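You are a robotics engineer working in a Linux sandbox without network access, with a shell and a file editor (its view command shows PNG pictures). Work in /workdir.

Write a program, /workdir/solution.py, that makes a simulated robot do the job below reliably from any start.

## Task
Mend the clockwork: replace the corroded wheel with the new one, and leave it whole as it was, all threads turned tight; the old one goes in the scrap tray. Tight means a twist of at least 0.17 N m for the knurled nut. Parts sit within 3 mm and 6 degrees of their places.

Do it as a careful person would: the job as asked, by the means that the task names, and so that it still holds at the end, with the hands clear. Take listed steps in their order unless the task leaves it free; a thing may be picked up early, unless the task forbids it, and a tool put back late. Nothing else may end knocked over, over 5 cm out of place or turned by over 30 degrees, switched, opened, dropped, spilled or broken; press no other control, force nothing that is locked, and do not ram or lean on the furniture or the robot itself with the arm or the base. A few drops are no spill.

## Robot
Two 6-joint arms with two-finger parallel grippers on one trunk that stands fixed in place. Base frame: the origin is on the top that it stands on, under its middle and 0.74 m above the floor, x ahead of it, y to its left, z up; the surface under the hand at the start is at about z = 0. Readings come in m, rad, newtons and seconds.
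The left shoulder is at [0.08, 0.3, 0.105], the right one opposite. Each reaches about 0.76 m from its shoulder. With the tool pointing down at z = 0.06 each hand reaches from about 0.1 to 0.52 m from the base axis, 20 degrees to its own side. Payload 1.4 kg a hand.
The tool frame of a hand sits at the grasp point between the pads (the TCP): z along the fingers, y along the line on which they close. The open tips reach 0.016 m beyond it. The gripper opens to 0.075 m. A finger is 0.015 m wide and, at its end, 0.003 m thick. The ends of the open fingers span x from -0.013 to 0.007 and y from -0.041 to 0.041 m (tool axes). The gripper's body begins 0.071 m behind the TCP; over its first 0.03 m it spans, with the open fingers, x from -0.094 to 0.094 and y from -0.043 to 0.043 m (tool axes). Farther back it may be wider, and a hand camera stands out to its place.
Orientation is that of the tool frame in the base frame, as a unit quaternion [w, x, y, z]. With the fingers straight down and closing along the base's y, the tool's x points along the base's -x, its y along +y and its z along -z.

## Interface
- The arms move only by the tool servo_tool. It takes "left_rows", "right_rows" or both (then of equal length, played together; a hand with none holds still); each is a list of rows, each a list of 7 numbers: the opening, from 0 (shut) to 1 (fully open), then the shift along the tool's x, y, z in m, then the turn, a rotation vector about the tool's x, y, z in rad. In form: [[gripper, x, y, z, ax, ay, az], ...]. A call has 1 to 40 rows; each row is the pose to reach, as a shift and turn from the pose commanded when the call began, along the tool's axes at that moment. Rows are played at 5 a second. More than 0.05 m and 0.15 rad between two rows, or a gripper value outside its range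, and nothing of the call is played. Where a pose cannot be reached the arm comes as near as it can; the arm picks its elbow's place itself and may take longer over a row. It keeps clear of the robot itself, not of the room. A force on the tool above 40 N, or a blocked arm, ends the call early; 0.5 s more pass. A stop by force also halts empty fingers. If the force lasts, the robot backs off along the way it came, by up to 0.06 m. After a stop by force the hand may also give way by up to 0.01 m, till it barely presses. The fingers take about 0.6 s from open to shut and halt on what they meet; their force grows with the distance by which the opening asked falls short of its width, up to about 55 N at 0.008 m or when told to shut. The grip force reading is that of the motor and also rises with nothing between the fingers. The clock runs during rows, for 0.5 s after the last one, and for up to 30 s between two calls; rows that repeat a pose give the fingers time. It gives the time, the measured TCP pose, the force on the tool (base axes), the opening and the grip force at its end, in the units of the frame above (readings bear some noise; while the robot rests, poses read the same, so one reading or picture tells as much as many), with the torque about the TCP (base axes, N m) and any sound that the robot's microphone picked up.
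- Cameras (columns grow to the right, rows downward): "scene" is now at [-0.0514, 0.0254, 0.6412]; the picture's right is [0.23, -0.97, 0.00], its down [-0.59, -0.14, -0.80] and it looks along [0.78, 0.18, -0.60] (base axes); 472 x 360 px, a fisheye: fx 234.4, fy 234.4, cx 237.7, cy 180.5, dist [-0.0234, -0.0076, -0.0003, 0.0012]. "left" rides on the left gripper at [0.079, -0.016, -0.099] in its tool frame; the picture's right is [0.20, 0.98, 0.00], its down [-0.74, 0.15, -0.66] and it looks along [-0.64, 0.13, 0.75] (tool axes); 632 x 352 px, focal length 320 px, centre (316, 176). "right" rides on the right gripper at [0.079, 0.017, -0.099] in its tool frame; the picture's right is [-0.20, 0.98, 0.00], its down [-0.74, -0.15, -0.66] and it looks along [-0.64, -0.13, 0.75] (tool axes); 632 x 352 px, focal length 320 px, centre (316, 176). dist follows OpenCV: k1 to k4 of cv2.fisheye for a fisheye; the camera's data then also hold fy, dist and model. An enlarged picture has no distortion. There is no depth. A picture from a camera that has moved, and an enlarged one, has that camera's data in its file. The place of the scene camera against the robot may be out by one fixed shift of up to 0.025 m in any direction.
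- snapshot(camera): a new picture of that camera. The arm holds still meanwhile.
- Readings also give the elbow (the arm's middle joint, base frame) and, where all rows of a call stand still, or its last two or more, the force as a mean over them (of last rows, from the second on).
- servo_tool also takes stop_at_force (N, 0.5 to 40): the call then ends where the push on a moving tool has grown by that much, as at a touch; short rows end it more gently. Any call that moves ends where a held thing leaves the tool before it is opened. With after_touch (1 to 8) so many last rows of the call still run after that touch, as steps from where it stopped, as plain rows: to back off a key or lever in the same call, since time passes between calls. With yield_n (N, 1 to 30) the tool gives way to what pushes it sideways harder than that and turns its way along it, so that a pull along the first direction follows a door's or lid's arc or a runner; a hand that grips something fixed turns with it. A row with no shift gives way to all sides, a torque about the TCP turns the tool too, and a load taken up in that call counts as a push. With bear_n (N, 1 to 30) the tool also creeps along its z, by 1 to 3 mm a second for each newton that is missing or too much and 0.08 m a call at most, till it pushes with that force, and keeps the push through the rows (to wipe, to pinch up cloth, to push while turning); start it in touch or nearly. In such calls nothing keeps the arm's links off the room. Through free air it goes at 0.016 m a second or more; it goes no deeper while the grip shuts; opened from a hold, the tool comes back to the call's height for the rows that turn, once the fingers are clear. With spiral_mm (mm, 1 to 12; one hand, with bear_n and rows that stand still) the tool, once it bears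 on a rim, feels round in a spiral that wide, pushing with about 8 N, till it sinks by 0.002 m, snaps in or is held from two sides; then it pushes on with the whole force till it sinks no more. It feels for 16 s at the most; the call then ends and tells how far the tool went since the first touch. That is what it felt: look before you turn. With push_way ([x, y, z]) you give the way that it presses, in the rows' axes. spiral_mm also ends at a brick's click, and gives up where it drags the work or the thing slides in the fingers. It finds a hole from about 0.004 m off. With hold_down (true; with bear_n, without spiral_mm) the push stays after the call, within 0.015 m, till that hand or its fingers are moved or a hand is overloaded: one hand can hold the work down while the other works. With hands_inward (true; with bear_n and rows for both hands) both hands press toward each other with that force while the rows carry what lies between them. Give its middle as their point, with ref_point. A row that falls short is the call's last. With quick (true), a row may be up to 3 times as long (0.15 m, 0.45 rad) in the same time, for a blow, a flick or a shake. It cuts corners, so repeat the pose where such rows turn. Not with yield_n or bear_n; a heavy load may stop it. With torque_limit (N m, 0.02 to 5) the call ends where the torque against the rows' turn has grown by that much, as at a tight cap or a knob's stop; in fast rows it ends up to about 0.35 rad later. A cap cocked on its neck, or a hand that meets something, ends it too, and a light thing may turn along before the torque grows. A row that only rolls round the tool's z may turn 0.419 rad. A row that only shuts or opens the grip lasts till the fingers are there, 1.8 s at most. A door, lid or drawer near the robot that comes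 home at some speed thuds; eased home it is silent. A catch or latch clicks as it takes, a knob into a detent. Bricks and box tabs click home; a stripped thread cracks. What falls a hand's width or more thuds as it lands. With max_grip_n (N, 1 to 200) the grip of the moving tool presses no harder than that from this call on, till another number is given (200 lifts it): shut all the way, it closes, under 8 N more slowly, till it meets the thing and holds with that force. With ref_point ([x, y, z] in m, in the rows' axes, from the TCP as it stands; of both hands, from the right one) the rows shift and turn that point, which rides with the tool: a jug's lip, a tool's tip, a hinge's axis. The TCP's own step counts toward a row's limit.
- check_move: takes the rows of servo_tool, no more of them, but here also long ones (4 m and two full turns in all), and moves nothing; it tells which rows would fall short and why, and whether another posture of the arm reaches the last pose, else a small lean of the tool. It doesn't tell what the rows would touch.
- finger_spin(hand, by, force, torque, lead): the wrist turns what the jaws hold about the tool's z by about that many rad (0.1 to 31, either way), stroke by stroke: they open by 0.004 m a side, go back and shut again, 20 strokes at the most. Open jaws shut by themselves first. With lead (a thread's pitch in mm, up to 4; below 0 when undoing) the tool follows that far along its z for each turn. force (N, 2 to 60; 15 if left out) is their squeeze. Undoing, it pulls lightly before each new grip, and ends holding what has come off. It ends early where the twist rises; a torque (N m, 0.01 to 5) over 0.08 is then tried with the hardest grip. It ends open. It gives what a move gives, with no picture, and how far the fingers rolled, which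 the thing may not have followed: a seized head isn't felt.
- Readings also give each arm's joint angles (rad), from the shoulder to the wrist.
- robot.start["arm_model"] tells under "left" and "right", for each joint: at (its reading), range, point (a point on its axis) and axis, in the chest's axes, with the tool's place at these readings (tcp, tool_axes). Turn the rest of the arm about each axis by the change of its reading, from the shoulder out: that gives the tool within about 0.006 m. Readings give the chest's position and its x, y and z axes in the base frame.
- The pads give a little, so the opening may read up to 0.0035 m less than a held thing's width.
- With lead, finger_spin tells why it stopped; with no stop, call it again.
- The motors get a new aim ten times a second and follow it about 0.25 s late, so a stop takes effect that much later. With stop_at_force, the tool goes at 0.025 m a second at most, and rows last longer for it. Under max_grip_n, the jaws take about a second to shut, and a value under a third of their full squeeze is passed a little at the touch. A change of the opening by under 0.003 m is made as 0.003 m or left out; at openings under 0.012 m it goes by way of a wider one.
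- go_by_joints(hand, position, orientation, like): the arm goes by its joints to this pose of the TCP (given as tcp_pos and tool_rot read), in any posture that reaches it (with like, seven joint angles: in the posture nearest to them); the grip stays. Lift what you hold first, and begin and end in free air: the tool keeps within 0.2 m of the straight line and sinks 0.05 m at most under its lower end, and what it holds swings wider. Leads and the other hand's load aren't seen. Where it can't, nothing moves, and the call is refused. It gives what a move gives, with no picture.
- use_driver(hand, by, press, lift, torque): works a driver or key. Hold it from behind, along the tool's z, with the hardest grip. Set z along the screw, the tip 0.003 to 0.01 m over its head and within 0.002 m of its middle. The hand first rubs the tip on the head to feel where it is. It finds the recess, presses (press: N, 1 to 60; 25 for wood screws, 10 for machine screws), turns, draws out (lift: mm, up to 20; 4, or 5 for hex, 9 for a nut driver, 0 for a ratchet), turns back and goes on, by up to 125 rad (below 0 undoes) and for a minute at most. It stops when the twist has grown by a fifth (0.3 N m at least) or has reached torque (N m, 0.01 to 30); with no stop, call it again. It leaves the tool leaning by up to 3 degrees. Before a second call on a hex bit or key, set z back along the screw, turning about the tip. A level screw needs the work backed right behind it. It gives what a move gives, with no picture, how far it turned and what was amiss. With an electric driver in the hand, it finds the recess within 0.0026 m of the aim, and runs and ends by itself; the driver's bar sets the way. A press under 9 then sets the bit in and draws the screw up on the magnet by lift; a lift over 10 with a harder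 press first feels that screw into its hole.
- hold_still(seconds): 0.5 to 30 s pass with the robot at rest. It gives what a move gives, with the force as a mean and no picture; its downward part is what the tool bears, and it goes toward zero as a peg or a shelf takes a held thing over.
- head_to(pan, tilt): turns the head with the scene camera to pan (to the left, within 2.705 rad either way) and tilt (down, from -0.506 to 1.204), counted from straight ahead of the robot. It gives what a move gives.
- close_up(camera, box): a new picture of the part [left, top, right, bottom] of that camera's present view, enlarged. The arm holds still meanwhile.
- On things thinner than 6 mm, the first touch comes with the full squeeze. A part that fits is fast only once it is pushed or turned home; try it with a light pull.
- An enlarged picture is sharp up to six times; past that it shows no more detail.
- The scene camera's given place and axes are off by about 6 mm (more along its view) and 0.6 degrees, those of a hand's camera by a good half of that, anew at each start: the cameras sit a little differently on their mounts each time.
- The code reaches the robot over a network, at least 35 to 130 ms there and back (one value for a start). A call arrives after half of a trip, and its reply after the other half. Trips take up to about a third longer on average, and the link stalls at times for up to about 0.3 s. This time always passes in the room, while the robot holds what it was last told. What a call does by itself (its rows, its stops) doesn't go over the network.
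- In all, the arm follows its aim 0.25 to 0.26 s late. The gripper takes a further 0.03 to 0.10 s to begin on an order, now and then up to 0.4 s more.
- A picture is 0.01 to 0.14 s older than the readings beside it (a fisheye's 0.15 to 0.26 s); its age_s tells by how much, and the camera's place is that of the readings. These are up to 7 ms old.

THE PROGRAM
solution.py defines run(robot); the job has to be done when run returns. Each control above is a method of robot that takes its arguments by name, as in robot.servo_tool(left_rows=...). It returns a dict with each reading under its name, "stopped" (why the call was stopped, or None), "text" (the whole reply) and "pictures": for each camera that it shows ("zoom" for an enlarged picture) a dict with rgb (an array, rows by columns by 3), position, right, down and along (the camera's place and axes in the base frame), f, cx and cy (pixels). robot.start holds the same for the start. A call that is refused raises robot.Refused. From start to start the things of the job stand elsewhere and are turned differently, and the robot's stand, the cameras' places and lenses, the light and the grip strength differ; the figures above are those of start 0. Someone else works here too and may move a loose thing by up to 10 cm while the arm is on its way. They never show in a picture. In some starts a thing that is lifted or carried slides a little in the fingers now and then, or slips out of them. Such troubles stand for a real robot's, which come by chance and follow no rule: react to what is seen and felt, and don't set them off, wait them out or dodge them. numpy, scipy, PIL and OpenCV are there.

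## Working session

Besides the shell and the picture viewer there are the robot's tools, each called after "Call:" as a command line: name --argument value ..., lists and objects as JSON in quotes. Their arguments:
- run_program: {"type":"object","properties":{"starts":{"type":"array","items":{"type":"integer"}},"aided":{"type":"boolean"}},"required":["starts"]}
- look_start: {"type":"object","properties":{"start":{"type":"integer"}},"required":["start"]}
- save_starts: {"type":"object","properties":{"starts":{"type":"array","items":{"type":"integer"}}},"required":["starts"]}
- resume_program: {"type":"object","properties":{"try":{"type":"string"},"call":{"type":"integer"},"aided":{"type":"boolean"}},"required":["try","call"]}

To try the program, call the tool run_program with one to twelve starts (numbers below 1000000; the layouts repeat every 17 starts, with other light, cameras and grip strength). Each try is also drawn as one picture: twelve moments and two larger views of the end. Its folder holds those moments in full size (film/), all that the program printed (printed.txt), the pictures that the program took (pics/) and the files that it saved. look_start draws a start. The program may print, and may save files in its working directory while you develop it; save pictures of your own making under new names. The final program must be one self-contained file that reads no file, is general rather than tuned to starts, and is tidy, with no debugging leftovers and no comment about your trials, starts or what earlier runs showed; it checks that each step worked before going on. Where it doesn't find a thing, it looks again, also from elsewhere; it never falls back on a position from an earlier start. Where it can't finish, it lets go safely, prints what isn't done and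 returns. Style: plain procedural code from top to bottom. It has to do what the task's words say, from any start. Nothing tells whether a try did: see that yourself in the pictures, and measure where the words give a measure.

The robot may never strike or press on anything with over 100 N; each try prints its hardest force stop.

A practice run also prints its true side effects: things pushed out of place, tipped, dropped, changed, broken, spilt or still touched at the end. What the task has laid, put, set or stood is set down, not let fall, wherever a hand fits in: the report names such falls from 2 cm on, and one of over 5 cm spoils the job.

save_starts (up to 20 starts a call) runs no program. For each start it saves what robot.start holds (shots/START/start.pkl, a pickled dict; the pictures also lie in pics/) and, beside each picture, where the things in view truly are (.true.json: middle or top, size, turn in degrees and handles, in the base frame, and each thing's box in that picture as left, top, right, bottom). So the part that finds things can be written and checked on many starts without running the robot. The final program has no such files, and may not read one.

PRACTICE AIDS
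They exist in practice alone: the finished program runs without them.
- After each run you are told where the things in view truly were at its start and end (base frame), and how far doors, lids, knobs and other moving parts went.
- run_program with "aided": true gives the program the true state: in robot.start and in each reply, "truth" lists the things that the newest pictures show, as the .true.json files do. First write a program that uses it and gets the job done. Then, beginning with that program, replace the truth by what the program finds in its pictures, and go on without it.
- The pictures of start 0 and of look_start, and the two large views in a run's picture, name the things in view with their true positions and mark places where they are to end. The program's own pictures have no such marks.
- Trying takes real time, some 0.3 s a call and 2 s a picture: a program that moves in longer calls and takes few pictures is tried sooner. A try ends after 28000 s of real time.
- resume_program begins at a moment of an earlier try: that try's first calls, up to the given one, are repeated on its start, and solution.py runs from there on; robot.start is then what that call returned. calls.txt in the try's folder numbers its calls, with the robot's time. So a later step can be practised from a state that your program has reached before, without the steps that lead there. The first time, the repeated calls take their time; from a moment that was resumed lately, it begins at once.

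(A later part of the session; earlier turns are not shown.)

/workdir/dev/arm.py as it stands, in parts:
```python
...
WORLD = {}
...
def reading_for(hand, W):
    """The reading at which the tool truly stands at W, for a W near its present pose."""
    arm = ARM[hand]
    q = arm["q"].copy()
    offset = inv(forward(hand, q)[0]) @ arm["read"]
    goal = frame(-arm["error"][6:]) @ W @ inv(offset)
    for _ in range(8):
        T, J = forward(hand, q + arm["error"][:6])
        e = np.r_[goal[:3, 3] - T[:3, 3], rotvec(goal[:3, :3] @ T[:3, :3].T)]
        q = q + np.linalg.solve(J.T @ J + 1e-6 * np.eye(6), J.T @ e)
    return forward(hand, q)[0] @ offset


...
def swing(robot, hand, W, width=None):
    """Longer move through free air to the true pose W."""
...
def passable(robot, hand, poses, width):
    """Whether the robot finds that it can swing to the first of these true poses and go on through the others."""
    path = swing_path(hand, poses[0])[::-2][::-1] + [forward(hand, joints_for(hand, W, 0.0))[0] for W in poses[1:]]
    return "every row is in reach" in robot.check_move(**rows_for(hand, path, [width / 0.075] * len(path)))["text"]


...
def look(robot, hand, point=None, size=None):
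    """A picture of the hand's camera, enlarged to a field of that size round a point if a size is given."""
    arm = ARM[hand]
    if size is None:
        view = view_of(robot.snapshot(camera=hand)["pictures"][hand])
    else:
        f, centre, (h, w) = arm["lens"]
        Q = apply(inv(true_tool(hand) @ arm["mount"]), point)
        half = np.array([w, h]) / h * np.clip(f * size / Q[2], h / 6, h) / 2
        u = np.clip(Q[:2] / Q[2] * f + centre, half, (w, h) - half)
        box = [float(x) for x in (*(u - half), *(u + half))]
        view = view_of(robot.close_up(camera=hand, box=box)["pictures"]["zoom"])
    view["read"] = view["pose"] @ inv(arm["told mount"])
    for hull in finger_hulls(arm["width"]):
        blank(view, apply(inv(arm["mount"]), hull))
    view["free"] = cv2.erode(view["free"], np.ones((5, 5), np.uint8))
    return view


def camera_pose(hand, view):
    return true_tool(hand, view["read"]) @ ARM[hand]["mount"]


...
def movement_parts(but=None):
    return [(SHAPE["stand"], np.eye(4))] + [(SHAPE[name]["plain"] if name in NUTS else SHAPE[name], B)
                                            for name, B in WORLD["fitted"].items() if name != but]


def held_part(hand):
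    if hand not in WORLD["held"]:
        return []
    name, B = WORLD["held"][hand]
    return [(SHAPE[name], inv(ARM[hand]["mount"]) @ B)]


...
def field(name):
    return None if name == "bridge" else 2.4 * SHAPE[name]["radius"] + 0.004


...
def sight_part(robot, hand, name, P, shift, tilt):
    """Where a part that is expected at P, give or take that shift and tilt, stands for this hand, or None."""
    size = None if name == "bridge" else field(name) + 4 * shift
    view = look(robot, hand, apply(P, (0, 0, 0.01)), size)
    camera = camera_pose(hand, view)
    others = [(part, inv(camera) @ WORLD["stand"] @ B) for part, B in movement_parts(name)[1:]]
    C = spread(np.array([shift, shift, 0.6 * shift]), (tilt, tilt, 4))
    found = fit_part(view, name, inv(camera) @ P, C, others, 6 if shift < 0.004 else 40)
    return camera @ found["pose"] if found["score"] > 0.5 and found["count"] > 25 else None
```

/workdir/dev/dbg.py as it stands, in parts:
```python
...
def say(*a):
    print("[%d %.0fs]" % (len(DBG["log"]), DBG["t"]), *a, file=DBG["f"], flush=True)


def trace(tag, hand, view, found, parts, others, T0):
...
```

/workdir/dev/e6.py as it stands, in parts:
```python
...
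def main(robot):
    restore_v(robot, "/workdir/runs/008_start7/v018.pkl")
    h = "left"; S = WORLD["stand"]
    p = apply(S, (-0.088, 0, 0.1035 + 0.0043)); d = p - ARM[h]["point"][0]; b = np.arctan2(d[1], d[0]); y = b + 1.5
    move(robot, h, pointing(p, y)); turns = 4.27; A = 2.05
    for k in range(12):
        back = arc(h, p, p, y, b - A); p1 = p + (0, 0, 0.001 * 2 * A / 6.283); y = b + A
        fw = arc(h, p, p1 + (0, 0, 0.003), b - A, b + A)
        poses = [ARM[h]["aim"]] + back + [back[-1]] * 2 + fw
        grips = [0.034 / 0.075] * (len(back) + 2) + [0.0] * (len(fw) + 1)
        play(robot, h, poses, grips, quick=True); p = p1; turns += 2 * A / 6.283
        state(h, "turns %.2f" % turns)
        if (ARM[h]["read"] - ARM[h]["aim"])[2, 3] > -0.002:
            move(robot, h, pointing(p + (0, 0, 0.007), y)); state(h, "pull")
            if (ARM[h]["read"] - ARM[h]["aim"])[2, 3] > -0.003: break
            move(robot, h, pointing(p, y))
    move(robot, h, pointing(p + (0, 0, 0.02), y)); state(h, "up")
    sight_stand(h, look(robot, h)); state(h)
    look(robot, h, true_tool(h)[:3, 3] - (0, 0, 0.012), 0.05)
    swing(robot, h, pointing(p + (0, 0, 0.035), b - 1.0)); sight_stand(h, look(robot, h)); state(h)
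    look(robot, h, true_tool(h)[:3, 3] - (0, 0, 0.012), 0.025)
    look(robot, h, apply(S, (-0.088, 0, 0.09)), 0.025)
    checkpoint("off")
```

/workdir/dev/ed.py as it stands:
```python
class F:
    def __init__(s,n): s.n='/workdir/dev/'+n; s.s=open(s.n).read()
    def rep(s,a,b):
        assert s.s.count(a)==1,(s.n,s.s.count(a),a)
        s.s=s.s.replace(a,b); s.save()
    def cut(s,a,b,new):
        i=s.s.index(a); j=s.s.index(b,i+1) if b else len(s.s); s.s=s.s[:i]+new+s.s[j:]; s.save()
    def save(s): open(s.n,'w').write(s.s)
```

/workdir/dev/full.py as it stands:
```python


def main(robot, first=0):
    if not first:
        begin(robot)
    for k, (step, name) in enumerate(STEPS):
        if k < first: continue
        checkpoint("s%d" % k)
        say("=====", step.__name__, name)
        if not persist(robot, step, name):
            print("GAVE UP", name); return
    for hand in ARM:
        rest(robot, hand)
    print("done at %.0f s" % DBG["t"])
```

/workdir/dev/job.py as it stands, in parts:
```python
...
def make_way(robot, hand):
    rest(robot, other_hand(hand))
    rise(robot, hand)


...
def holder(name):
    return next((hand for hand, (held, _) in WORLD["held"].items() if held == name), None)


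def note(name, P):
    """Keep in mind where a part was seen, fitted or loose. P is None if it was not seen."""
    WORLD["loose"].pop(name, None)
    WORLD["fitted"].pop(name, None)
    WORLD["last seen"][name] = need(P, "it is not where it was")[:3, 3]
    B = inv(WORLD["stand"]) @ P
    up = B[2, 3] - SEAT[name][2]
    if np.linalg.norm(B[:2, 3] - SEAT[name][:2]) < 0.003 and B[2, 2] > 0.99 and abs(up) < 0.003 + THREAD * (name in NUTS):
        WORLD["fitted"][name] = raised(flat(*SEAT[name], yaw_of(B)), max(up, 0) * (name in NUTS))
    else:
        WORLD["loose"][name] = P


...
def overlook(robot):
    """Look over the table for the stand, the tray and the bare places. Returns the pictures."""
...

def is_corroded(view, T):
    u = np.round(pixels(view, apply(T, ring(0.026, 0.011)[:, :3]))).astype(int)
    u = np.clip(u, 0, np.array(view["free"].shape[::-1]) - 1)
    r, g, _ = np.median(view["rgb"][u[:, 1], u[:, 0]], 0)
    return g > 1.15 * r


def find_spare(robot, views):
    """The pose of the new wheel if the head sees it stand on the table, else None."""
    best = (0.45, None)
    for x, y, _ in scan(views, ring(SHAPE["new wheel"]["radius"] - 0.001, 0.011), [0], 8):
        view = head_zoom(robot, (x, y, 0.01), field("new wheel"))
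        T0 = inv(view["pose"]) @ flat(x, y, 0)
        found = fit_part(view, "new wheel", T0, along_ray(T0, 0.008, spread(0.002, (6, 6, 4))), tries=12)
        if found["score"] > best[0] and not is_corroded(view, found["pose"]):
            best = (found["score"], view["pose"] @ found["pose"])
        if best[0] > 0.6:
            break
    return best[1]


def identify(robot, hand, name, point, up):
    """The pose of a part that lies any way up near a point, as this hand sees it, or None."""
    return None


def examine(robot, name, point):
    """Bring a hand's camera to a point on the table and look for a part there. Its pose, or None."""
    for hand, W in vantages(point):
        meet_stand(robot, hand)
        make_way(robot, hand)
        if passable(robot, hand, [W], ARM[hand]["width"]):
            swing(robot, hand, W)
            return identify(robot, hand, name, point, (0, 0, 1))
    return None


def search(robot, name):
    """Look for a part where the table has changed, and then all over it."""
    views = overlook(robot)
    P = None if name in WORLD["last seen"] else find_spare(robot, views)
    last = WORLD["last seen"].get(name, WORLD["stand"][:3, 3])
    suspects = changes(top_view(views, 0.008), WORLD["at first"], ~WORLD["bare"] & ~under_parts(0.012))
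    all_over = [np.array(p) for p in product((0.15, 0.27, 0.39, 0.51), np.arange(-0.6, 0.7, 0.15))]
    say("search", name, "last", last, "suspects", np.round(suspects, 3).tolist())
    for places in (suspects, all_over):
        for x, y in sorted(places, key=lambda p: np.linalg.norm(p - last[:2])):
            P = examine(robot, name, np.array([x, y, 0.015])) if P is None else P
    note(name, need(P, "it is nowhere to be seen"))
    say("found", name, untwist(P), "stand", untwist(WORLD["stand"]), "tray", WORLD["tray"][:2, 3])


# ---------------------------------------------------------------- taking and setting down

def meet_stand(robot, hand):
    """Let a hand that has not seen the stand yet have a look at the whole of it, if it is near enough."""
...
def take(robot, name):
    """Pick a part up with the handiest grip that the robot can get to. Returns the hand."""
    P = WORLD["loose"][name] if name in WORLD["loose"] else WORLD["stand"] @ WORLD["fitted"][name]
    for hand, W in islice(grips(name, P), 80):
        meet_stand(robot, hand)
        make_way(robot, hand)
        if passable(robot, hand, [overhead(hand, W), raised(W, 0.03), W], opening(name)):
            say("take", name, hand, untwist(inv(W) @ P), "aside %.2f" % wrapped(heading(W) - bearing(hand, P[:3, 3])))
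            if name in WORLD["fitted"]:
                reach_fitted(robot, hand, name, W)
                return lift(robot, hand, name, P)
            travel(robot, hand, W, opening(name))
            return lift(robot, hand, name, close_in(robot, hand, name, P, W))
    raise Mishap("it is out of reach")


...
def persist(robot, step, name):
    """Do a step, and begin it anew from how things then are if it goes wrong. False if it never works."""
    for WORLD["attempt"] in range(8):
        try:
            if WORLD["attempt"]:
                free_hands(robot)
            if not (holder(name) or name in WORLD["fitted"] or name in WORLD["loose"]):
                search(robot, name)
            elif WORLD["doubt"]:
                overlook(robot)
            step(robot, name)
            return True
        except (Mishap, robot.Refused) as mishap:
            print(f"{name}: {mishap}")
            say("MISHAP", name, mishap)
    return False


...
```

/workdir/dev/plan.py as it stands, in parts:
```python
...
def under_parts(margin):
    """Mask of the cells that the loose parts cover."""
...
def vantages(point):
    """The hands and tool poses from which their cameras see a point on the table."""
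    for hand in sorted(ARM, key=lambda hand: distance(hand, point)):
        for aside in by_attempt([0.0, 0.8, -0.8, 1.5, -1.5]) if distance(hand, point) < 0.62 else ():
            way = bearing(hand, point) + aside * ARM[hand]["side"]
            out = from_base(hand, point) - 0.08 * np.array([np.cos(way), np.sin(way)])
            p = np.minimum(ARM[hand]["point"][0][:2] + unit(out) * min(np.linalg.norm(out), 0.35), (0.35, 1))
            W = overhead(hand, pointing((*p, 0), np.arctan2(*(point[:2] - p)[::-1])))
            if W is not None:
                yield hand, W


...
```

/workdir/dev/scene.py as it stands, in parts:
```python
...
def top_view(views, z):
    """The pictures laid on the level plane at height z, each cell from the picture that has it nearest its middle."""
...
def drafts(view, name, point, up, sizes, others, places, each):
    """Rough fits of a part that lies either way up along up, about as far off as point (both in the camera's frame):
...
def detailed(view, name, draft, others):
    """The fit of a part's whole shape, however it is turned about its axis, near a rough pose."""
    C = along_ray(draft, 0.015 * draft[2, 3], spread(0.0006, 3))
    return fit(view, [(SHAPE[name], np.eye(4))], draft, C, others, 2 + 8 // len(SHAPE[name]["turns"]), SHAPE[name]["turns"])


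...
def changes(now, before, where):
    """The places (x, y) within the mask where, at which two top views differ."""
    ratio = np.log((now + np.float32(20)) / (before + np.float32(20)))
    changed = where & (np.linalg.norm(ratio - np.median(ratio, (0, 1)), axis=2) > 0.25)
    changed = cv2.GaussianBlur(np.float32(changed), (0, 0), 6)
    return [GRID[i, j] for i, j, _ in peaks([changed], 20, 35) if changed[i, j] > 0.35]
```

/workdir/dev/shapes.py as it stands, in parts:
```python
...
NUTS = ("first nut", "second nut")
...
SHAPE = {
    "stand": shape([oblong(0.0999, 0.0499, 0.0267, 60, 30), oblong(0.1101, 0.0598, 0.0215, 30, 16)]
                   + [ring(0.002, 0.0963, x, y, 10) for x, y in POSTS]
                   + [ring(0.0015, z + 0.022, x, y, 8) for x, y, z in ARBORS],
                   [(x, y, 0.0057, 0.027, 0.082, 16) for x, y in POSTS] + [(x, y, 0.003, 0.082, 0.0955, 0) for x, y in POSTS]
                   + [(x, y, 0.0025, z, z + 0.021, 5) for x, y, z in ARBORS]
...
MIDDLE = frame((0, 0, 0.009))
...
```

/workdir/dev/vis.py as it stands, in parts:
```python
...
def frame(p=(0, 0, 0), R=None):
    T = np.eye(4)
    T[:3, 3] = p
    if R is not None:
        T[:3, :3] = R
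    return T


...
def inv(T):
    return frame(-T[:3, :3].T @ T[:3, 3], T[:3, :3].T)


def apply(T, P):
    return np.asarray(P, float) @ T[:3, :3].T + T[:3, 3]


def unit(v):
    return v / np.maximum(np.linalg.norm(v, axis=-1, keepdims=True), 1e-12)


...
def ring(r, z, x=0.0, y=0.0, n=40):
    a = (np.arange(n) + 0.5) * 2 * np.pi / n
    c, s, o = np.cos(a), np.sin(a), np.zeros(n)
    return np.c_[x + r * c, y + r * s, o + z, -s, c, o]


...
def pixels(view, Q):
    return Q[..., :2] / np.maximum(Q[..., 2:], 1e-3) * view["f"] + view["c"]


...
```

```bash
cd /workdir/dev; export OMP_NUM_THREADS=1 OPENBLAS_NUM_THREADS=1; python3 - <<'E'
from ed import F
F('job.py').cut('def identify','def search','''def identify(robot, hand, name, point, up):
    """The pose of a part that lies any way up near a point, as this hand sees it, or None."""
    wide = look(robot, hand, point, 0.3 if name == "bridge" else field(name) + 0.09)
    camera = camera_pose(hand, wide)
    up, others = camera[:3, :3].T @ up, fitted_parts(camera, name)
    twins = [apply(inv(camera) @ whereabouts(other), MIDDLE[:3, 3]) for other in NUTS if name in NUTS and other != name and placed(other)]
    tried = []
    for draft in drafts(wide, name, apply(inv(camera), point), up, (0.93, 1.04, 1.17, 1.32, 1.5), others, 5, 2):
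        p = apply(draft["pose"], MIDDLE[:3, 3])
        if draft["even"] < 0.3 or len(tried) > 2 or any(np.linalg.norm(unit(q) - unit(p)) * p[2] < 0.012 for q in tried + twins):
            continue
        tried.append(p)
        view = wide if name == "bridge" else look(robot, hand, apply(camera, p), 1.1 * field(name))
        fits = [detailed(view, name, close["pose"], others)
                for close in drafts(view, name, p, up, (0.9, 0.95, 1, 1.05, 1.1), others, 2, 8)[:6]]
        found = max(fits, key=lambda found: found["even"])
        trace("id " + name, hand, view, found, [(SHAPE[name], np.eye(4))], others, draft["pose"])
        if found["even"] > 0.55 and (name == "bridge" or is_corroded(view, name, found["pose"]) == (name == "old wheel")):
            return camera @ found["pose"]
    return None


def examine(robot, name, point):
    """Bring a hand's camera to a point on the table and look for a part there. Its pose, or None."""
    for hand, W in vantages(point):
        meet_stand(robot, hand)
        make_way(robot, hand)
        if passable(robot, hand, [W], 0.075):
            swing(robot, hand, W, 0.075)
            return identify(robot, hand, name, point, (0, 0, 1))
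    return None


''')
F('job.py').cut('def search','    say("search"','''def search(robot, name):
    """Look for a part where the table has changed and where it was last, and now and then all over the table."""
    views = overlook(robot)
    P = None if name in WORLD["last seen"] else find_spare(robot, views)
    last = WORLD["last seen"].get(name, WORLD["stand"][:3, 3])
    suspects = changes(top_view(views, 0.008), WORLD["at first"], ~WORLD["bare"] & ~under_parts(0.012))
    all_over = [np.array(p) for p in product((0.15, 0.27, 0.39, 0.51), np.arange(-0.6, 0.7, 0.15))]
''')
F('job.py').rep('for places in (suspects, all_over):','for places in (suspects, [last[:2]], all_over * (WORLD["attempt"] % 4 == 3)):')
F('job.py').cut('def is_corroded','    u = np.clip','''def is_corroded(view, name, T):
    u = np.round(pixels(view, apply(T, ring(0.85 * SHAPE[name]["radius"], 0.01)[:, :3]))).astype(int)
''')
F('job.py').rep('not is_corroded(view, found["pose"])','not is_corroded(view, "new wheel", found["pose"])')
F('job.py').rep('''def note(name, P):''','''def placed(name):
    return name in WORLD["loose"] or name in WORLD["fitted"]


def whereabouts(name):
    return WORLD["loose"][name] if name in WORLD["loose"] else WORLD["stand"] @ WORLD["fitted"][name]


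def note(name, P):''')
F('job.py').rep('''    P = WORLD["loose"][name] if name in WORLD["loose"] else WORLD["stand"] @ WORLD["fitted"][name]
    for hand''','''    P = whereabouts(name)
    for hand''')
F('job.py').rep('if not (holder(name) or name in WORLD["fitted"] or name in WORLD["loose"]):','if not holder(name) and not placed(name):')
F('job.py').rep('in range(8):\n        try','in range(12):\n        try')
F('arm.py').rep('''def held_part(hand):''','''def fitted_parts(camera, but):
    """The shapes of the parts on the stand, with their poses in a camera's frame."""
    return [(part, inv(camera) @ WORLD["stand"] @ B) for part, B in movement_parts(but)[1:]]


def held_part(hand):''')
F('arm.py').rep('''    others = [(part, inv(camera) @ WORLD["stand"] @ B) for part, B in movement_parts(name)[1:]]
''','')
F('arm.py').rep('C, others, 6 if shift < 0.004 else 40)','C, fitted_parts(camera, name), 6 if shift < 0.004 else 40)')
F('plan.py').rep('- 0.08 * np.array([np.cos(way), np.sin(way)])','- 0.04 * np.array([np.cos(way), np.sin(way)])')
E
./mk full.py; cat t_plan.py | head -30
```

```text
from ph import *
from multiprocessing import Pool
def one(s):
    T={}
    for f in glob.glob(f'/workdir/shots/{s}/pics/*.true.json'):
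        for t in json.load(open(f))['things']: T.setdefault(t['name'],t)
    set_up_arms(pickle.load(open(f'/workdir/shots/{s}/start.pkl','rb')))
    c=T['movement stand']
    WORLD.update(stand=flat(*c['centre'][:2],0,np.radians(c['yaw'])),fitted={n: frame(SEAT[n]) for n in SEAT if n != "new wheel"},attempt=0,held={},
                 loose={'new wheel':flat(*T['new wheel']['centre'][:2],0)},tray=flat(*T['scrap tray']['centre'][:2],0.004),bare=np.ones(GRID.shape[:2],bool))
    t=time.time(); o=[]
    def info(n,P):
        hand,W=next(grips(n,P)); B=inv(W)@P
        return hand,B,'%s%.2f/%.1f%s'%(hand[0],np.arccos(-B[2,2].clip(-1)),wrapped(heading(W)-bearing(hand,P[:3,3])),'' if suits(hand,n,B,0.04) else '!')
    for n in (*NUTS,'bridge','escape wheel','third wheel','old wheel'):
        if n in NUTS:
            hand,lean,a,b=nut_grip(n); B=usual_hold(n,lean); x='%s%.2f %.1f%s'%(hand[0],lean,b-a,'' if joints_for(hand,nut_pose(n,b,lean,0.021),0.0) is not None else ' HIGH')
        else: hand,B,x=info(n,seat(n))
        del WORLD['fitted'][n]; WORLD['held']={hand:(n,B)}
        P=free_place(hand) if n!='old wheel' else WORLD['tray']; WORLD['held']={}; WORLD['loose'][n]=P; o.append(x)
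    o.append('|')
    for n in ('new wheel','third wheel','escape wheel','bridge',*NUTS):
        o.append(info(n,WORLD['loose'][n])[2]); del WORLD['loose'][n]; WORLD['fitted'][n]=frame(SEAT[n])
    return '%2d %s %s %.0fs'%(s,np.round(T['new wheel']['centre'][:2],2),' '.join(o),time.time()-t)
for r in Pool(2).map(one,range(17)): print(r)
```

Call:
run_program --starts '[51,52,53,54,55,56,57,58]'

```text
start 51: the program ran to its end; ended at 840 s after 726 calls; force stops 0; side effects: none; picture: runs/023_start51/film.png
truly, at the start (base frame, m): movement stand middle [0.226, 0.327, 0.048], turned -100.0 degrees; third wheel middle [0.227, 0.302, 0.059], turned -100.0 degrees; escape wheel middle [0.207, 0.276, 0.066], turned -100.0 degrees; new wheel middle [0.214, 0.09, 0.013], turned -42.0 degrees; dial bridge middle [0.226, 0.327, 0.09], turned -100.0 degrees; knurled nut middle [0.21, 0.24, 0.091], turned -100.0 degrees; corroded wheel middle [0.215, 0.338, 0.052], turned -100.0 degrees; movement scrap top [0.395, 0.48, 0.004], turned -90.0 degrees; card carrier middle [0.39, -0.31, 0.029], turned 0.0 degrees; lens board middle [0.3, -0.31, 0.037], turned 0.0 degrees; scrap tray middle [0.395, 0.48, 0.011], turned -90.0 degrees; eye hood middle [0.199, -0.31, 0.031], turned 0.0 degrees; leaflet middle [0.553, 0.096, 0.133], turned -96.0 degrees; slide rail middle [0.43, -0.595, 0.011], turned -90.0 degrees; peg board middle [0.23, 0.01, 0.012], turned -112.0 degrees; leaflet middle [0.604, -0.585, 0.133], turned -90.0 degrees
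truly, at the end (base frame, m): movement stand middle [0.226, 0.326, 0.048], turned -100.0 degrees; spring barrel middle [0.245, 0.364, 0.043], turned -100.0 degrees; third wheel middle [0.227, 0.302, 0.059], turned -68.0 degrees; escape wheel middle [0.207, 0.275, 0.066], turned -78.0 degrees; new wheel middle [0.215, 0.337, 0.052], turned 57.0 degrees; dial bridge middle [0.226, 0.326, 0.09], turned -100.0 degrees; knurled nut middle [0.242, 0.413, 0.091], turned 166.0 degrees; knurled nut middle [0.21, 0.24, 0.091], turned 66.0 degrees; corroded wheel middle [0.398, 0.488, 0.017], turned -120.0 degrees; movement scrap top [0.395, 0.48, 0.004], turned -90.0 degrees; dividing fin middle [0.19, -0.45, 0.03], turned -90.0 degrees; eye hood middle [0.199, -0.31, 0.031], turned 0.0 degrees; lens board middle [0.3, -0.31, 0.037], turned 0.0 degrees; scrap tray middle [0.395, 0.48, 0.011], turned -90.0 degrees; card carrier middle [0.39, -0.31, 0.029], turned 0.0 degrees; dinner candle middle [0.4, 0.65, 0.038], turned -90.0 degrees
escape wheel: it is not where it was
escape wheel: it is nowhere to be seen
escape wheel: it is nowhere to be seen
done at 840 s

start 52: the program ran to its end; ended at 615 s after 552 calls; force stops 0; side effects: none; picture: runs/023_start52/film.png
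truly, at the start (base frame, m): movement stand middle [0.367, 0.141, 0.048], turned -86.0 degrees; spring barrel middle [0.377, 0.181, 0.043], turned -86.0 degrees; third wheel middle [0.375, 0.118, 0.059], turned -86.0 degrees; escape wheel middle [0.361, 0.087, 0.066], turned -86.0 degrees; new wheel middle [0.198, -0.023, 0.013], turned 52.0 degrees; dial bridge middle [0.367, 0.141, 0.09], turned -86.0 degrees; knurled nut middle [0.362, 0.229, 0.091], turned -86.0 degrees; knurled nut middle [0.373, 0.053, 0.091], turned -86.0 degrees; corroded wheel middle [0.355, 0.149, 0.052], turned -86.0 degrees; movement scrap top [0.445, 0.38, 0.004], turned -90.0 degrees; scrap tray middle [0.445, 0.38, 0.011], turned -90.0 degrees; lens board middle [0.35, -0.41, 0.037], turned 0.0 degrees; card carrier middle [0.44, -0.41, 0.029], turned 0.0 degrees; peg board middle [0.33, -0.175, 0.012], turned -90.0 degrees; eye hood middle [0.249, -0.41, 0.031], turned 0.0 degrees; dinner candle middle [0.45, 0.55, 0.038], turned -90.0 degrees
truly, at the end (base frame, m): movement stand middle [0.367, 0.141, 0.048], turned -87.0 degrees; spring barrel middle [0.377, 0.181, 0.043], turned -86.0 degrees; third wheel middle [0.375, 0.117, 0.059], turned -105.0 degrees; escape wheel middle [0.361, 0.087, 0.066], turned 57.0 degrees; new wheel middle [0.355, 0.149, 0.052], turned 94.0 degrees; dial bridge middle [0.367, 0.14, 0.09], turned -86.0 degrees; knurled nut middle [0.362, 0.229, 0.091], turned 143.0 degrees; knurled nut middle [0.373, 0.053, 0.091], turned 116.0 degrees; corroded wheel middle [0.446, 0.386, 0.017], turned -46.0 degrees; movement scrap top [0.445, 0.38, 0.004], turned -90.0 degrees; dividing fin middle [0.24, -0.55, 0.03], turned -90.0 degrees; eye hood middle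 [0.249, -0.41, 0.031], turned 0.0 degrees; drip pan middle [0.24, 0.561, 0.005], turned -90.0 degrees; short candle cup middle [0.34, 0.565, 0.018], turned -90.0 degrees; lens board middle [0.35, -0.41, 0.037], turned 0.0 degrees; short candle cup middle [0.34, 0.64, 0.018], turned -90.0 degrees
done at 615 s

start 53: the program ran to its end; ended at 541 s after 507 calls; force stops 0; side effects: movement nut0 is still touched; picture: runs/023_start53/film.png
truly, at the start (base frame, m): movement stand middle [0.387, 0.112, 0.048], turned -46.0 degrees; spring barrel middle [0.368, 0.149, 0.043], turned -46.0 degrees; third wheel middle [0.407, 0.099, 0.059], turned -46.0 degrees; escape wheel middle [0.417, 0.067, 0.066], turned -46.0 degrees; new wheel middle [0.081, -0.16, 0.013], turned -22.0 degrees; dial bridge middle [0.387, 0.112, 0.09], turned -46.0 degrees; knurled nut middle [0.326, 0.176, 0.091], turned -46.0 degrees; knurled nut middle [0.447, 0.048, 0.091], turned -46.0 degrees; corroded wheel middle [0.372, 0.11, 0.052], turned -46.0 degrees; movement scrap top [0.445, 0.43, 0.004], turned -90.0 degrees; lens board middle [0.35, -0.36, 0.037], turned 0.0 degrees; card carrier middle [0.44, -0.36, 0.029], turned 0.0 degrees; scrap tray middle [0.445, 0.43, 0.011], turned -90.0 degrees; eye hood middle [0.249, -0.36, 0.031], turned 0.0 degrees; leaflet middle [0.658, 0.199, 0.133], turned -93.0 degrees; peg board middle [0.209, -0.105, 0.012], turned -78.0 degrees
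truly, at the end (base frame, m): movement stand middle [0.387, 0.112, 0.048], turned -47.0 degrees; spring barrel middle [0.368, 0.15, 0.043], turned -47.0 degrees; third wheel middle [0.408, 0.099, 0.059], turned -36.0 degrees; escape wheel middle [0.417, 0.067, 0.066], turned -139.0 degrees; new wheel middle [0.372, 0.111, 0.052], turned 52.0 degrees; dial bridge middle [0.387, 0.112, 0.09], turned -47.0 degrees; knurled nut middle [0.289, 0.334, 0.128], turned -40.0 degrees; knurled nut middle [0.277, 0.052, 0.007], turned -175.0 degrees; corroded wheel middle [0.448, 0.433, 0.017], turned 4.0 degrees; movement scrap top [0.445, 0.43, 0.004], turned -90.0 degrees; dividing fin middle [0.24, -0.5, 0.03], turned -90.0 degrees; scrap tray middle [0.445, 0.43, 0.011], turned -90.0 degrees; eye hood middle [0.249, -0.36, 0.031], turned 0.0 degrees; short candle cup middle [0.34, 0.615, 0.018], turned -90.0 degrees; drip pan middle [0.24, 0.611, 0.005], turned -90.0 degrees; lens board middle [0.35, -0.36, 0.037], turned 0.0 degrees
new wheel: the arm fell short
third wheel: it is not where it was
first nut: it doesn't show in the fingers
first nut: it doesn't show in the fingers
first nut: it doesn't show in the fingers
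first nut: it doesn't show in the fingers
first nut: it doesn't show in the fingers
first nut: it doesn't show in the fingers
first nut: it doesn't show in the fingers
first nut: it doesn't show in the fingers
first nut: it doesn't show in the fingers
first nut: it doesn't show in the fingers
first nut: it doesn't show in the fingers
first nut: it doesn't show in the fingers
GAVE UP first nut

start 54: the program ran to its end; ended at 680 s after 541 calls; force stops 0; side effects: none; picture: runs/023_start54/film.png
truly, at the start (base frame, m): movement stand middle [0.265, -0.02, 0.048], turned -122.0 degrees; spring barrel middle [0.297, 0.007, 0.043], turned -122.0 degrees; third wheel middle [0.258, -0.043, 0.059], turned -122.0 degrees; escape wheel middle [0.229, -0.06, 0.066], turned -122.0 degrees; new wheel middle [0.346, -0.207, 0.013], turned 60.0 degrees; dial bridge middle [0.265, -0.02, 0.09], turned -122.0 degrees; knurled nut middle [0.312, 0.054, 0.091], turned -122.0 degrees; knurled nut middle [0.218, -0.094, 0.091], turned -122.0 degrees; corroded wheel middle [0.26, -0.006, 0.052], turned -122.0 degrees; movement scrap top [0.395, 0.23, 0.004], turned -90.0 degrees; scrap tray middle [0.395, 0.23, 0.011], turned -90.0 degrees; dinner candle middle [0.4, 0.4, 0.038], turned -90.0 degrees; peg board middle [0.28, -0.325, 0.012], turned -90.0 degrees; dinner candle middle [0.4, 0.46, 0.038], turned -90.0 degrees; short candle cup middle [0.29, 0.415, 0.018], turned -90.0 degrees; candle holder block middle [0.4, 0.46, 0.011], turned -90.0 degrees
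truly, at the end (base frame, m): movement stand middle [0.266, -0.02, 0.048], turned -123.0 degrees; spring barrel middle [0.297, 0.007, 0.043], turned -123.0 degrees; third wheel middle [0.258, -0.043, 0.059], turned -129.0 degrees; escape wheel middle [0.229, -0.06, 0.066], turned -126.0 degrees; new wheel middle [0.26, -0.006, 0.052], turned 115.0 degrees; dial bridge middle [0.266, -0.021, 0.09], turned -123.0 degrees; knurled nut middle [0.313, 0.054, 0.091], turned 125.0 degrees; knurled nut middle [0.218, -0.094, 0.091], turned 92.0 degrees; corroded wheel middle [0.397, 0.234, 0.017], turned -72.0 degrees; movement scrap top [0.395, 0.23, 0.004], turned -90.0 degrees; eye hood middle [0.199, -0.56, 0.031], turned 0.0 degrees; drip pan middle [0.19, 0.493, 0.005], turned -90.0 degrees; drip pan middle [0.19, 0.411, 0.005], turned -90.0 degrees; short candle cup middle [0.29, 0.49, 0.018], turned -90.0 degrees; lens board middle [0.298, -0.563, 0.037], turned -3.0 degrees; tall candle cup middle [0.29, 0.565, 0.023], turned -90.0 degrees
done at 680 s

start 55: the program ran to its end; ended at 636 s after 536 calls; force stops 0; side effects: none; picture: runs/023_start55/film.png
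truly, at the start (base frame, m): movement stand middle [0.328, 0.098, 0.048], turned -90.0 degrees; spring barrel middle [0.34, 0.138, 0.043], turned -90.0 degrees; third wheel middle [0.334, 0.075, 0.059], turned -90.0 degrees; escape wheel middle [0.319, 0.045, 0.066], turned -90.0 degrees; new wheel middle [0.11, -0.069, 0.013], turned -179.0 degrees; dial bridge middle [0.328, 0.098, 0.09], turned -90.0 degrees; knurled nut middle [0.328, 0.186, 0.091], turned -90.0 degrees; knurled nut middle [0.328, 0.01, 0.091], turned -90.0 degrees; corroded wheel middle [0.316, 0.107, 0.052], turned -90.0 degrees; movement scrap top [0.395, 0.43, 0.004], turned -90.0 degrees; card carrier middle [0.39, -0.36, 0.029], turned 0.0 degrees; lens board middle [0.3, -0.36, 0.037], turned 0.0 degrees; scrap tray middle [0.395, 0.43, 0.011], turned -90.0 degrees; eye hood middle [0.199, -0.36, 0.031], turned 0.0 degrees; peg board middle [0.28, -0.125, 0.012], turned -90.0 degrees; leaflet middle [0.591, 0.09, 0.133], turned -93.0 degrees
truly, at the end (base frame, m): movement stand middle [0.328, 0.098, 0.048], turned -90.0 degrees; spring barrel middle [0.34, 0.138, 0.043], turned -90.0 degrees; third wheel middle [0.334, 0.074, 0.059], turned -129.0 degrees; escape wheel middle [0.319, 0.045, 0.066], turned 33.0 degrees; new wheel middle [0.316, 0.107, 0.052], turned -142.0 degrees; dial bridge middle [0.328, 0.097, 0.09], turned -90.0 degrees; knurled nut middle [0.328, 0.186, 0.091], turned 84.0 degrees; knurled nut middle [0.328, 0.01, 0.091], turned -162.0 degrees; corroded wheel middle [0.396, 0.44, 0.017], turned -39.0 degrees; movement scrap top [0.395, 0.43, 0.004], turned -90.0 degrees; dividing fin middle [0.19, -0.5, 0.03], turned -90.0 degrees; eye hood middle [0.199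, -0.36, 0.031], turned 0.0 degrees; lens board middle [0.3, -0.36, 0.037], turned 0.0 degrees; card carrier middle [0.39, -0.36, 0.029], turned 0.0 degrees; scrap tray middle [0.395, 0.43, 0.011], turned -90.0 degrees; dinner candle middle [0.4, 0.6, 0.038], turned -90.0 degrees
bridge: the arm was stopped
done at 636 s

start 56: the program ran to its end; ended at 1055 s after 856 calls; force stops 0; side effects: none; picture: runs/023_start56/film.png
truly, at the start (base frame, m): movement stand middle [0.275, 0.239, 0.048], turned -112.0 degrees; spring barrel middle [0.301, 0.271, 0.043], turned -112.0 degrees; third wheel middle [0.272, 0.214, 0.059], turned -112.0 degrees; escape wheel middle [0.247, 0.193, 0.066], turned -112.0 degrees; new wheel middle [0.168, 0.002, 0.013], turned -52.0 degrees; dial bridge middle [0.275, 0.239, 0.09], turned -112.0 degrees; knurled nut middle [0.308, 0.32, 0.091], turned -112.0 degrees; knurled nut middle [0.242, 0.157, 0.091], turned -112.0 degrees; corroded wheel middle [0.267, 0.251, 0.052], turned -112.0 degrees; movement scrap top [0.445, 0.53, 0.004], turned -90.0 degrees; lens board middle [0.35, -0.26, 0.037], turned 0.0 degrees; card carrier middle [0.44, -0.26, 0.029], turned 0.0 degrees; eye hood middle [0.249, -0.26, 0.031], turned 0.0 degrees; scrap tray middle [0.445, 0.53, 0.011], turned -90.0 degrees; leaflet middle [0.643, 0.158, 0.133], turned -88.0 degrees; slide rail middle [0.48, -0.545, 0.011], turned -90.0 degrees
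truly, at the end (base frame, m): movement stand middle [0.275, 0.238, 0.048], turned -112.0 degrees; spring barrel middle [0.302, 0.271, 0.043], turned -112.0 degrees; third wheel middle [0.273, 0.214, 0.059], turned -143.0 degrees; escape wheel middle [0.247, 0.193, 0.066], turned -51.0 degrees; new wheel middle [0.268, 0.251, 0.052], turned 62.0 degrees; dial bridge middle [0.276, 0.239, 0.09], turned -112.0 degrees; knurled nut middle [0.308, 0.32, 0.091], turned 100.0 degrees; knurled nut middle [0.242, 0.157, 0.091], turned 105.0 degrees; corroded wheel middle [0.449, 0.534, 0.017], turned -7.0 degrees; movement scrap top [0.445, 0.53, 0.004], turned -90.0 degrees; dividing fin middle [0.24, -0.4, 0.03], turned -90.0 degrees; eye hood middle [0.249, -0.26, 0.031], turned 0.0 degrees; lens board middle [0.35, -0.26, 0.037], turned 0.0 degrees; scrap tray middle [0.445, 0.53, 0.011], turned -90.0 degrees; slide rail middle [0.48, -0.545, 0.011], turned -90.0 degrees; card carrier middle [0.44, -0.26, 0.029], turned 0.0 degrees
new wheel: it is not where it was
new wheel: it is not where it was
new wheel: it is nowhere to be seen
done at 1055 s

start 57: the program ran to its end; ended at 1672 s after 958 calls; force stops 0; side effects: none; picture: runs/023_start57/film.png
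truly, at the start (base frame, m): movement stand middle [0.3, -0.017, 0.048], turned -82.0 degrees; spring barrel middle [0.307, 0.025, 0.043], turned -82.0 degrees; third wheel middle [0.31, -0.039, 0.059], turned -82.0 degrees; escape wheel middle [0.298, -0.071, 0.066], turned -82.0 degrees; new wheel middle [0.176, -0.239, 0.014], turned 113.0 degrees; dial bridge middle [0.3, -0.017, 0.09], turned -82.0 degrees; knurled nut middle [0.288, 0.071, 0.091], turned -82.0 degrees; knurled nut middle [0.312, -0.104, 0.091], turned -82.0 degrees; corroded wheel middle [0.287, -0.009, 0.052], turned -82.0 degrees; movement scrap top [0.445, 0.28, 0.004], turned -90.0 degrees; scrap tray middle [0.445, 0.28, 0.011], turned -90.0 degrees; peg board middle [0.291, -0.27, 0.012], turned -116.0 degrees; dinner candle middle [0.45, 0.45, 0.038], turned -90.0 degrees; short candle cup middle [0.34, 0.465, 0.018], turned -90.0 degrees; dinner candle middle [0.45, 0.51, 0.038], turned -90.0 degrees; lens board middle [0.35, -0.51, 0.037], turned 0.0 degrees
truly, at the end (base frame, m): movement stand middle [0.3, -0.017, 0.048], turned -82.0 degrees; spring barrel middle [0.307, 0.025, 0.043], turned -82.0 degrees; third wheel middle [0.31, -0.039, 0.059], turned -82.0 degrees; escape wheel middle [0.298, -0.071, 0.066], turned -82.0 degrees; new wheel middle [0.176, -0.239, 0.014], turned 113.0 degrees; dial bridge middle [0.3, -0.017, 0.09], turned -82.0 degrees; knurled nut middle [0.584, 0.285, 0.013], turned -139.0 degrees; knurled nut middle [0.312, -0.104, 0.091], turned -82.0 degrees; corroded wheel middle [0.287, -0.009, 0.052], turned -82.0 degrees; movement scrap top [0.445, 0.281, 0.004], turned -89.0 degrees; lens board middle [0.35, -0.51, 0.037], turned 0.0 degrees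; card carrier middle [0.44, -0.51, 0.029], turned 0.0 degrees; eye hood middle [0.249, -0.51, 0.031], turned 0.0 degrees; drip pan middle [0.24, 0.461, 0.005], turned -90.0 degrees; drip pan middle [0.24, 0.543, 0.005], turned -90.0 degrees; dividing fin middle [0.24, -0.65, 0.03], turned -90.0 degrees
first nut: it is not where it was
first nut: it is nowhere to be seen
first nut: it is nowhere to be seen
first nut: it is nowhere to be seen
first nut: it is nowhere to be seen
first nut: it is nowhere to be seen
first nut: it is nowhere to be seen
first nut: it is nowhere to be seen
first nut: it is nowhere to be seen
first nut: it is nowhere to be seen
first nut: it is nowhere to be seen
first nut: it is nowhere to be seen
GAVE UP first nut

start 58: the program ran to its end; ended at 661 s after 535 calls; force stops 0; side effects: none; picture: runs/023_start58/film.png
truly, at the start (base frame, m): movement stand middle [0.23, 0.073, 0.048], turned -108.0 degrees; spring barrel middle [0.253, 0.108, 0.043], turned -108.0 degrees; third wheel middle [0.229, 0.049, 0.059], turned -108.0 degrees; escape wheel middle [0.205, 0.025, 0.066], turned -108.0 degrees; new wheel middle [0.283, -0.309, 0.025], turned -169.0 degrees; dial bridge middle [0.23, 0.073, 0.09], turned -108.0 degrees; knurled nut middle [0.256, 0.157, 0.091], turned -108.0 degrees; knurled nut middle [0.203, -0.011, 0.091], turned -108.0 degrees; corroded wheel middle [0.221, 0.085, 0.052], turned -108.0 degrees; movement scrap top [0.445, 0.28, 0.004], turned -90.0 degrees; scrap tray middle [0.445, 0.28, 0.011], turned -90.0 degrees; peg board middle [0.277, -0.276, 0.012], turned -120.0 degrees; dinner candle middle [0.45, 0.45, 0.038], turned -90.0 degrees; short candle cup middle [0.34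, 0.465, 0.018], turned -90.0 degrees; dinner candle middle [0.45, 0.51, 0.038], turned -90.0 degrees; lens board middle [0.35, -0.51, 0.037], turned 0.0 degrees
truly, at the end (base frame, m): movement stand middle [0.23, 0.073, 0.048], turned -108.0 degrees; spring barrel middle [0.253, 0.108, 0.043], turned -108.0 degrees; third wheel middle [0.229, 0.049, 0.059], turned -94.0 degrees; escape wheel middle [0.205, 0.025, 0.066], turned -69.0 degrees; new wheel middle [0.221, 0.085, 0.052], turned -166.0 degrees; dial bridge middle [0.229, 0.073, 0.09], turned -107.0 degrees; knurled nut middle [0.256, 0.157, 0.091], turned 95.0 degrees; knurled nut middle [0.203, -0.011, 0.091], turned 112.0 degrees; corroded wheel middle [0.451, 0.286, 0.017], turned -61.0 degrees; movement scrap top [0.445, 0.28, 0.004], turned -90.0 degrees; eye hood middle [0.249, -0.51, 0.031], turned 0.0 degrees; drip pan middle [0.24, 0.461, 0.005], turned -90.0 degrees; drip pan middle [0.24, 0.543, 0.005], turned -90.0 degrees; dividing fin middle [0.24, -0.65, 0.03], turned -90.0 degrees; short candle cup middle [0.34, 0.465, 0.018], turned -90.0 degrees; lens board middle [0.35, -0.51, 0.037], turned 0.0 degrees
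third wheel: it is not where it was
done at 661 s
```

```bash
cd /workdir/runs; ls 023_start57 | head -5; grep -n "" 023_start57/trace.txt | sed -n 1,50p | cut -c1-230
```

```text
calls.txt
ck_0_s0.pkl
ck_16_s1.pkl
film
film.png
1:[0 0s] ===== find new wheel
2:[13 9s] v001 head stand  s 0.66 n 906 d [ 0.1  6.2 11. ] [ -0.    0.3 179.5]
3:[14 9s] v002 new wheel  s 0.30 n 248 d [-3.6  0.4  4.3] [0.1 0.8 7.3]
4:[15 9s] v003 new wheel  s 0.25 n 249 d [ 1.8 -0.8 -0.6] [0.8 5.9 1.1]
5:[16 9s] v004 new wheel  s 0.86 n 253 d [0.7 1.4 4.5] [ -8.7 -10.7  24.1]
6:[16 9s] search new wheel last [ 0.2922 -0.0128  0.    ] suspects []
7:[16 9s] found new wheel [ 0.1695 -0.2362  0.0045 -0.1526 -0.1865  0.4207] stand [ 0.2922 -0.0128  0.      0.      0.     -1.4309] tray [0.4366 0.2843]
8:[16 9s] ===== take_off first nut
9:[18 21s] v005 stand left s 0.65 n 797 d [6.  9.9 0.1] [1.8 0.5 1.5]
10:[20 27s] v006 stand left s 0.64 n 667 d [ 0.8  1.7 -0.6] [-0.2  0.1 -0.1]
11:[22 28s] v007 stand left s 0.64 n 656 d [ 0.3  0.1 -0.2] [-0.1  0.1  0. ]
12:[24 29s] v008 stand left s 0.65 n 609 d [-0.4 -0.1 -0.1] [-0.2  0.2  0. ]
13:[26 30s] v009 stand left s 0.66 n 616 d [0.5 0.1 0.2] [ 0.  -0.1 -0. ]
14:[27 30s] v010 first nut  s 0.68 n 263 d [-0.3 -0.3  0.9] [-0.5  0.2  0. ]
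15:[27 30s] nut [-0.4  0.2  0.9]
16:[28 35s] height 1.6 left stand-frame [-87.5  -2.7 104.5] lag [-1.9  1.  -4.1] tilt [-1.1  0.5] q6 1.88 F [ 0.4 -1.  -0.1] M [-0.22 -0.54 -0.08] w 0.0237
17:[29 41s] height 2.2 left stand-frame [-87.4  -3.4 105.2] lag [-2.5  0.9 -3.9] tilt [-0.8  0.3] q6 1.89 F [ 3.2 -2.1  0.5] M [-0.04 -0.05 -0.04] w 0.0237
18:[30 46s] height 2.8 left stand-frame [-87.9  -2.4 105.1] lag [-1.6  1.5 -4.6] tilt [-1.1  0.4] q6 1.89 F [ 2.5 -4.2  0.4] M [ 0.11 -0.03 -0.07] w 0.0237
19:[31 52s] height 3.5 left stand-frame [-86.9  -3.8 105.7] lag [-2.9  0.3 -4.8] tilt [-1.2  0.6] q6 1.88 F [ 0.   1.9 -0.5] M [-0.22 -0.25 -0.06] w 0.0237
20:[32 58s] height 4.1 left stand-frame [-87.5  -2.8 106.4] lag [-2.   1.1 -4.6] tilt [-1.1  0.4] q6 1.88 F [-2.4  1.7 -0.2] M [-0.16 -0.43 -0.05] w 0.0237
21:[33 64s] height 4.7 left stand-frame [-87.4  -3.2 107.1] lag [-2.4  0.8 -4.6] tilt [-1.   0.7] q6 1.88 F [-2.2  1.9 -0.3] M [-0.21 -0.32 -0.08] w 0.0237
22:[34 69s] height 5.4 left stand-frame [-87.   -3.4 108. ] lag [-2.5  0.4 -4.3] tilt [-0.9  0.6] q6 1.89 F [ 3.3 -2.3 -0.2] M [ 0.1   0.15 -0.08] w 0.0237
23:[35 74s] height 6.0 left stand-frame [-87.3  -3.  108.7] lag [-2.2  0.7 -4.2] tilt [-0.9  0.6] q6 1.88 F [ 2.4 -2.1 -0.2] M [-0.16 -0.17 -0.06] w 0.0237
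24:[36 80s] height 6.6 left stand-frame [-87.6  -2.7 109.1] lag [-1.9  1.1 -4.5] tilt [-0.9  0.6] q6 1.88 F [ 2.9 -3.7 -0.7] M [-0.06 -0.16 -0.09] w 0.0237
25:[37 86s] height 7.3 left stand-frame [-87.3  -2.  111.5] lag [-1.2  0.9 -2.7] tilt [-1.   0.7] q6 1.89 F [ 2.8 -2.5  2. ] M [ 0.03  0.   -0.05] w 0.0237
26:[38 87s] pull left stand-frame [-86.6  -1.5 115.8] lag [-0.5  0.3 -4.5] tilt [-0.9  0.6] q6 1.89 F [-0.7  0.7 -2.6] M [ 0.01 -0.05 -0.05] w 0.0237
27:[39 87s] v011 stand left s 0.61 n 205 d [-1.7 -2.2 -0.5] [-0.   0.2  0.1]
28:[40 87s] v012 first nut  s 0.22 n 205 d [-0.3  0.8  3.4] [-1.1 -1.   8.3]
29:[40 87s] MISHAP first nut it is not where it was
30:[52 94s] v013 head stand  s 0.67 n 880 d [-0.8  0.2  0.1] [ -0.    0.2 179.5]
31:[52 94s] search first nut last [0.28   0.0744 0.0948] suspects [[0.222, 0.598], [0.33, 0.084], [0.569, 0.284], [0.313, 0.66], [0.129, 0.66]]
32:[53 94s] check_move every row is in reach
33:[56 101s] check_move every row is in reach
34:[59 105s] check_move every row is in reach
35:[62 110s] v014 id first nut left s 0.29 n 261 d [ 0.1 -3.5  9.5] [ 3.  -4.  11.2]
36:[63 110s] v015 id first nut left s 0.33 n 259 d [-3.3 -1.5 17.4] [22.3 10.7 12.3]
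37:[64 110s] check_move every row is in reach
38:[67 117s] v016 id first nut left s 0.24 n 265 d [11.3 -4.  -2.3] [-24.5 -20.5  -3.5]
39:[68 117s] v017 id first nut left s 0.24 n 160 d [ -5.2 -11.   41. ] [14.3  9.7 13.1]
40:[69 117s] v018 id first nut left s 0.19 n 262 d [ 1.7  6.3 27.9] [21.3 16.7 -8.5]
41:[70 117s] check_move every row is in reach
42:[73 126s] check_move every row is in reach
43:[75 132s] MISHAP first nut it is nowhere to be seen
44:[85 139s] v019 head stand  s 0.67 n 880 d [-0.8  0.2  0.1] [ -0.    0.2 179.4]
45:[85 139s] search first nut last [0.28   0.0744 0.0948] suspects [[0.222, 0.598], [0.329, 0.082], [0.092, 0.66], [0.569, 0.284], [0.313, 0.66]]
46:[86 139s] check_move every row is in reach
47:[89 146s] v020 id first nut left s 0.33 n 267 d [-2.2 36.6 25.5] [175.   -9.3  -1.4]
48:[90 146s] check_move every row is in reach
49:[93 151s] v021 id first nut left s 0.62 n 232 d [ 8.8  1.8 23.9] [ 89.8 -80.5 -32.6]
50:[94 151s] v022 id first nut left s 0.17 n 228 d [ -2.6  23.  -34.4] [-103.1  -26.3  121.6]
```

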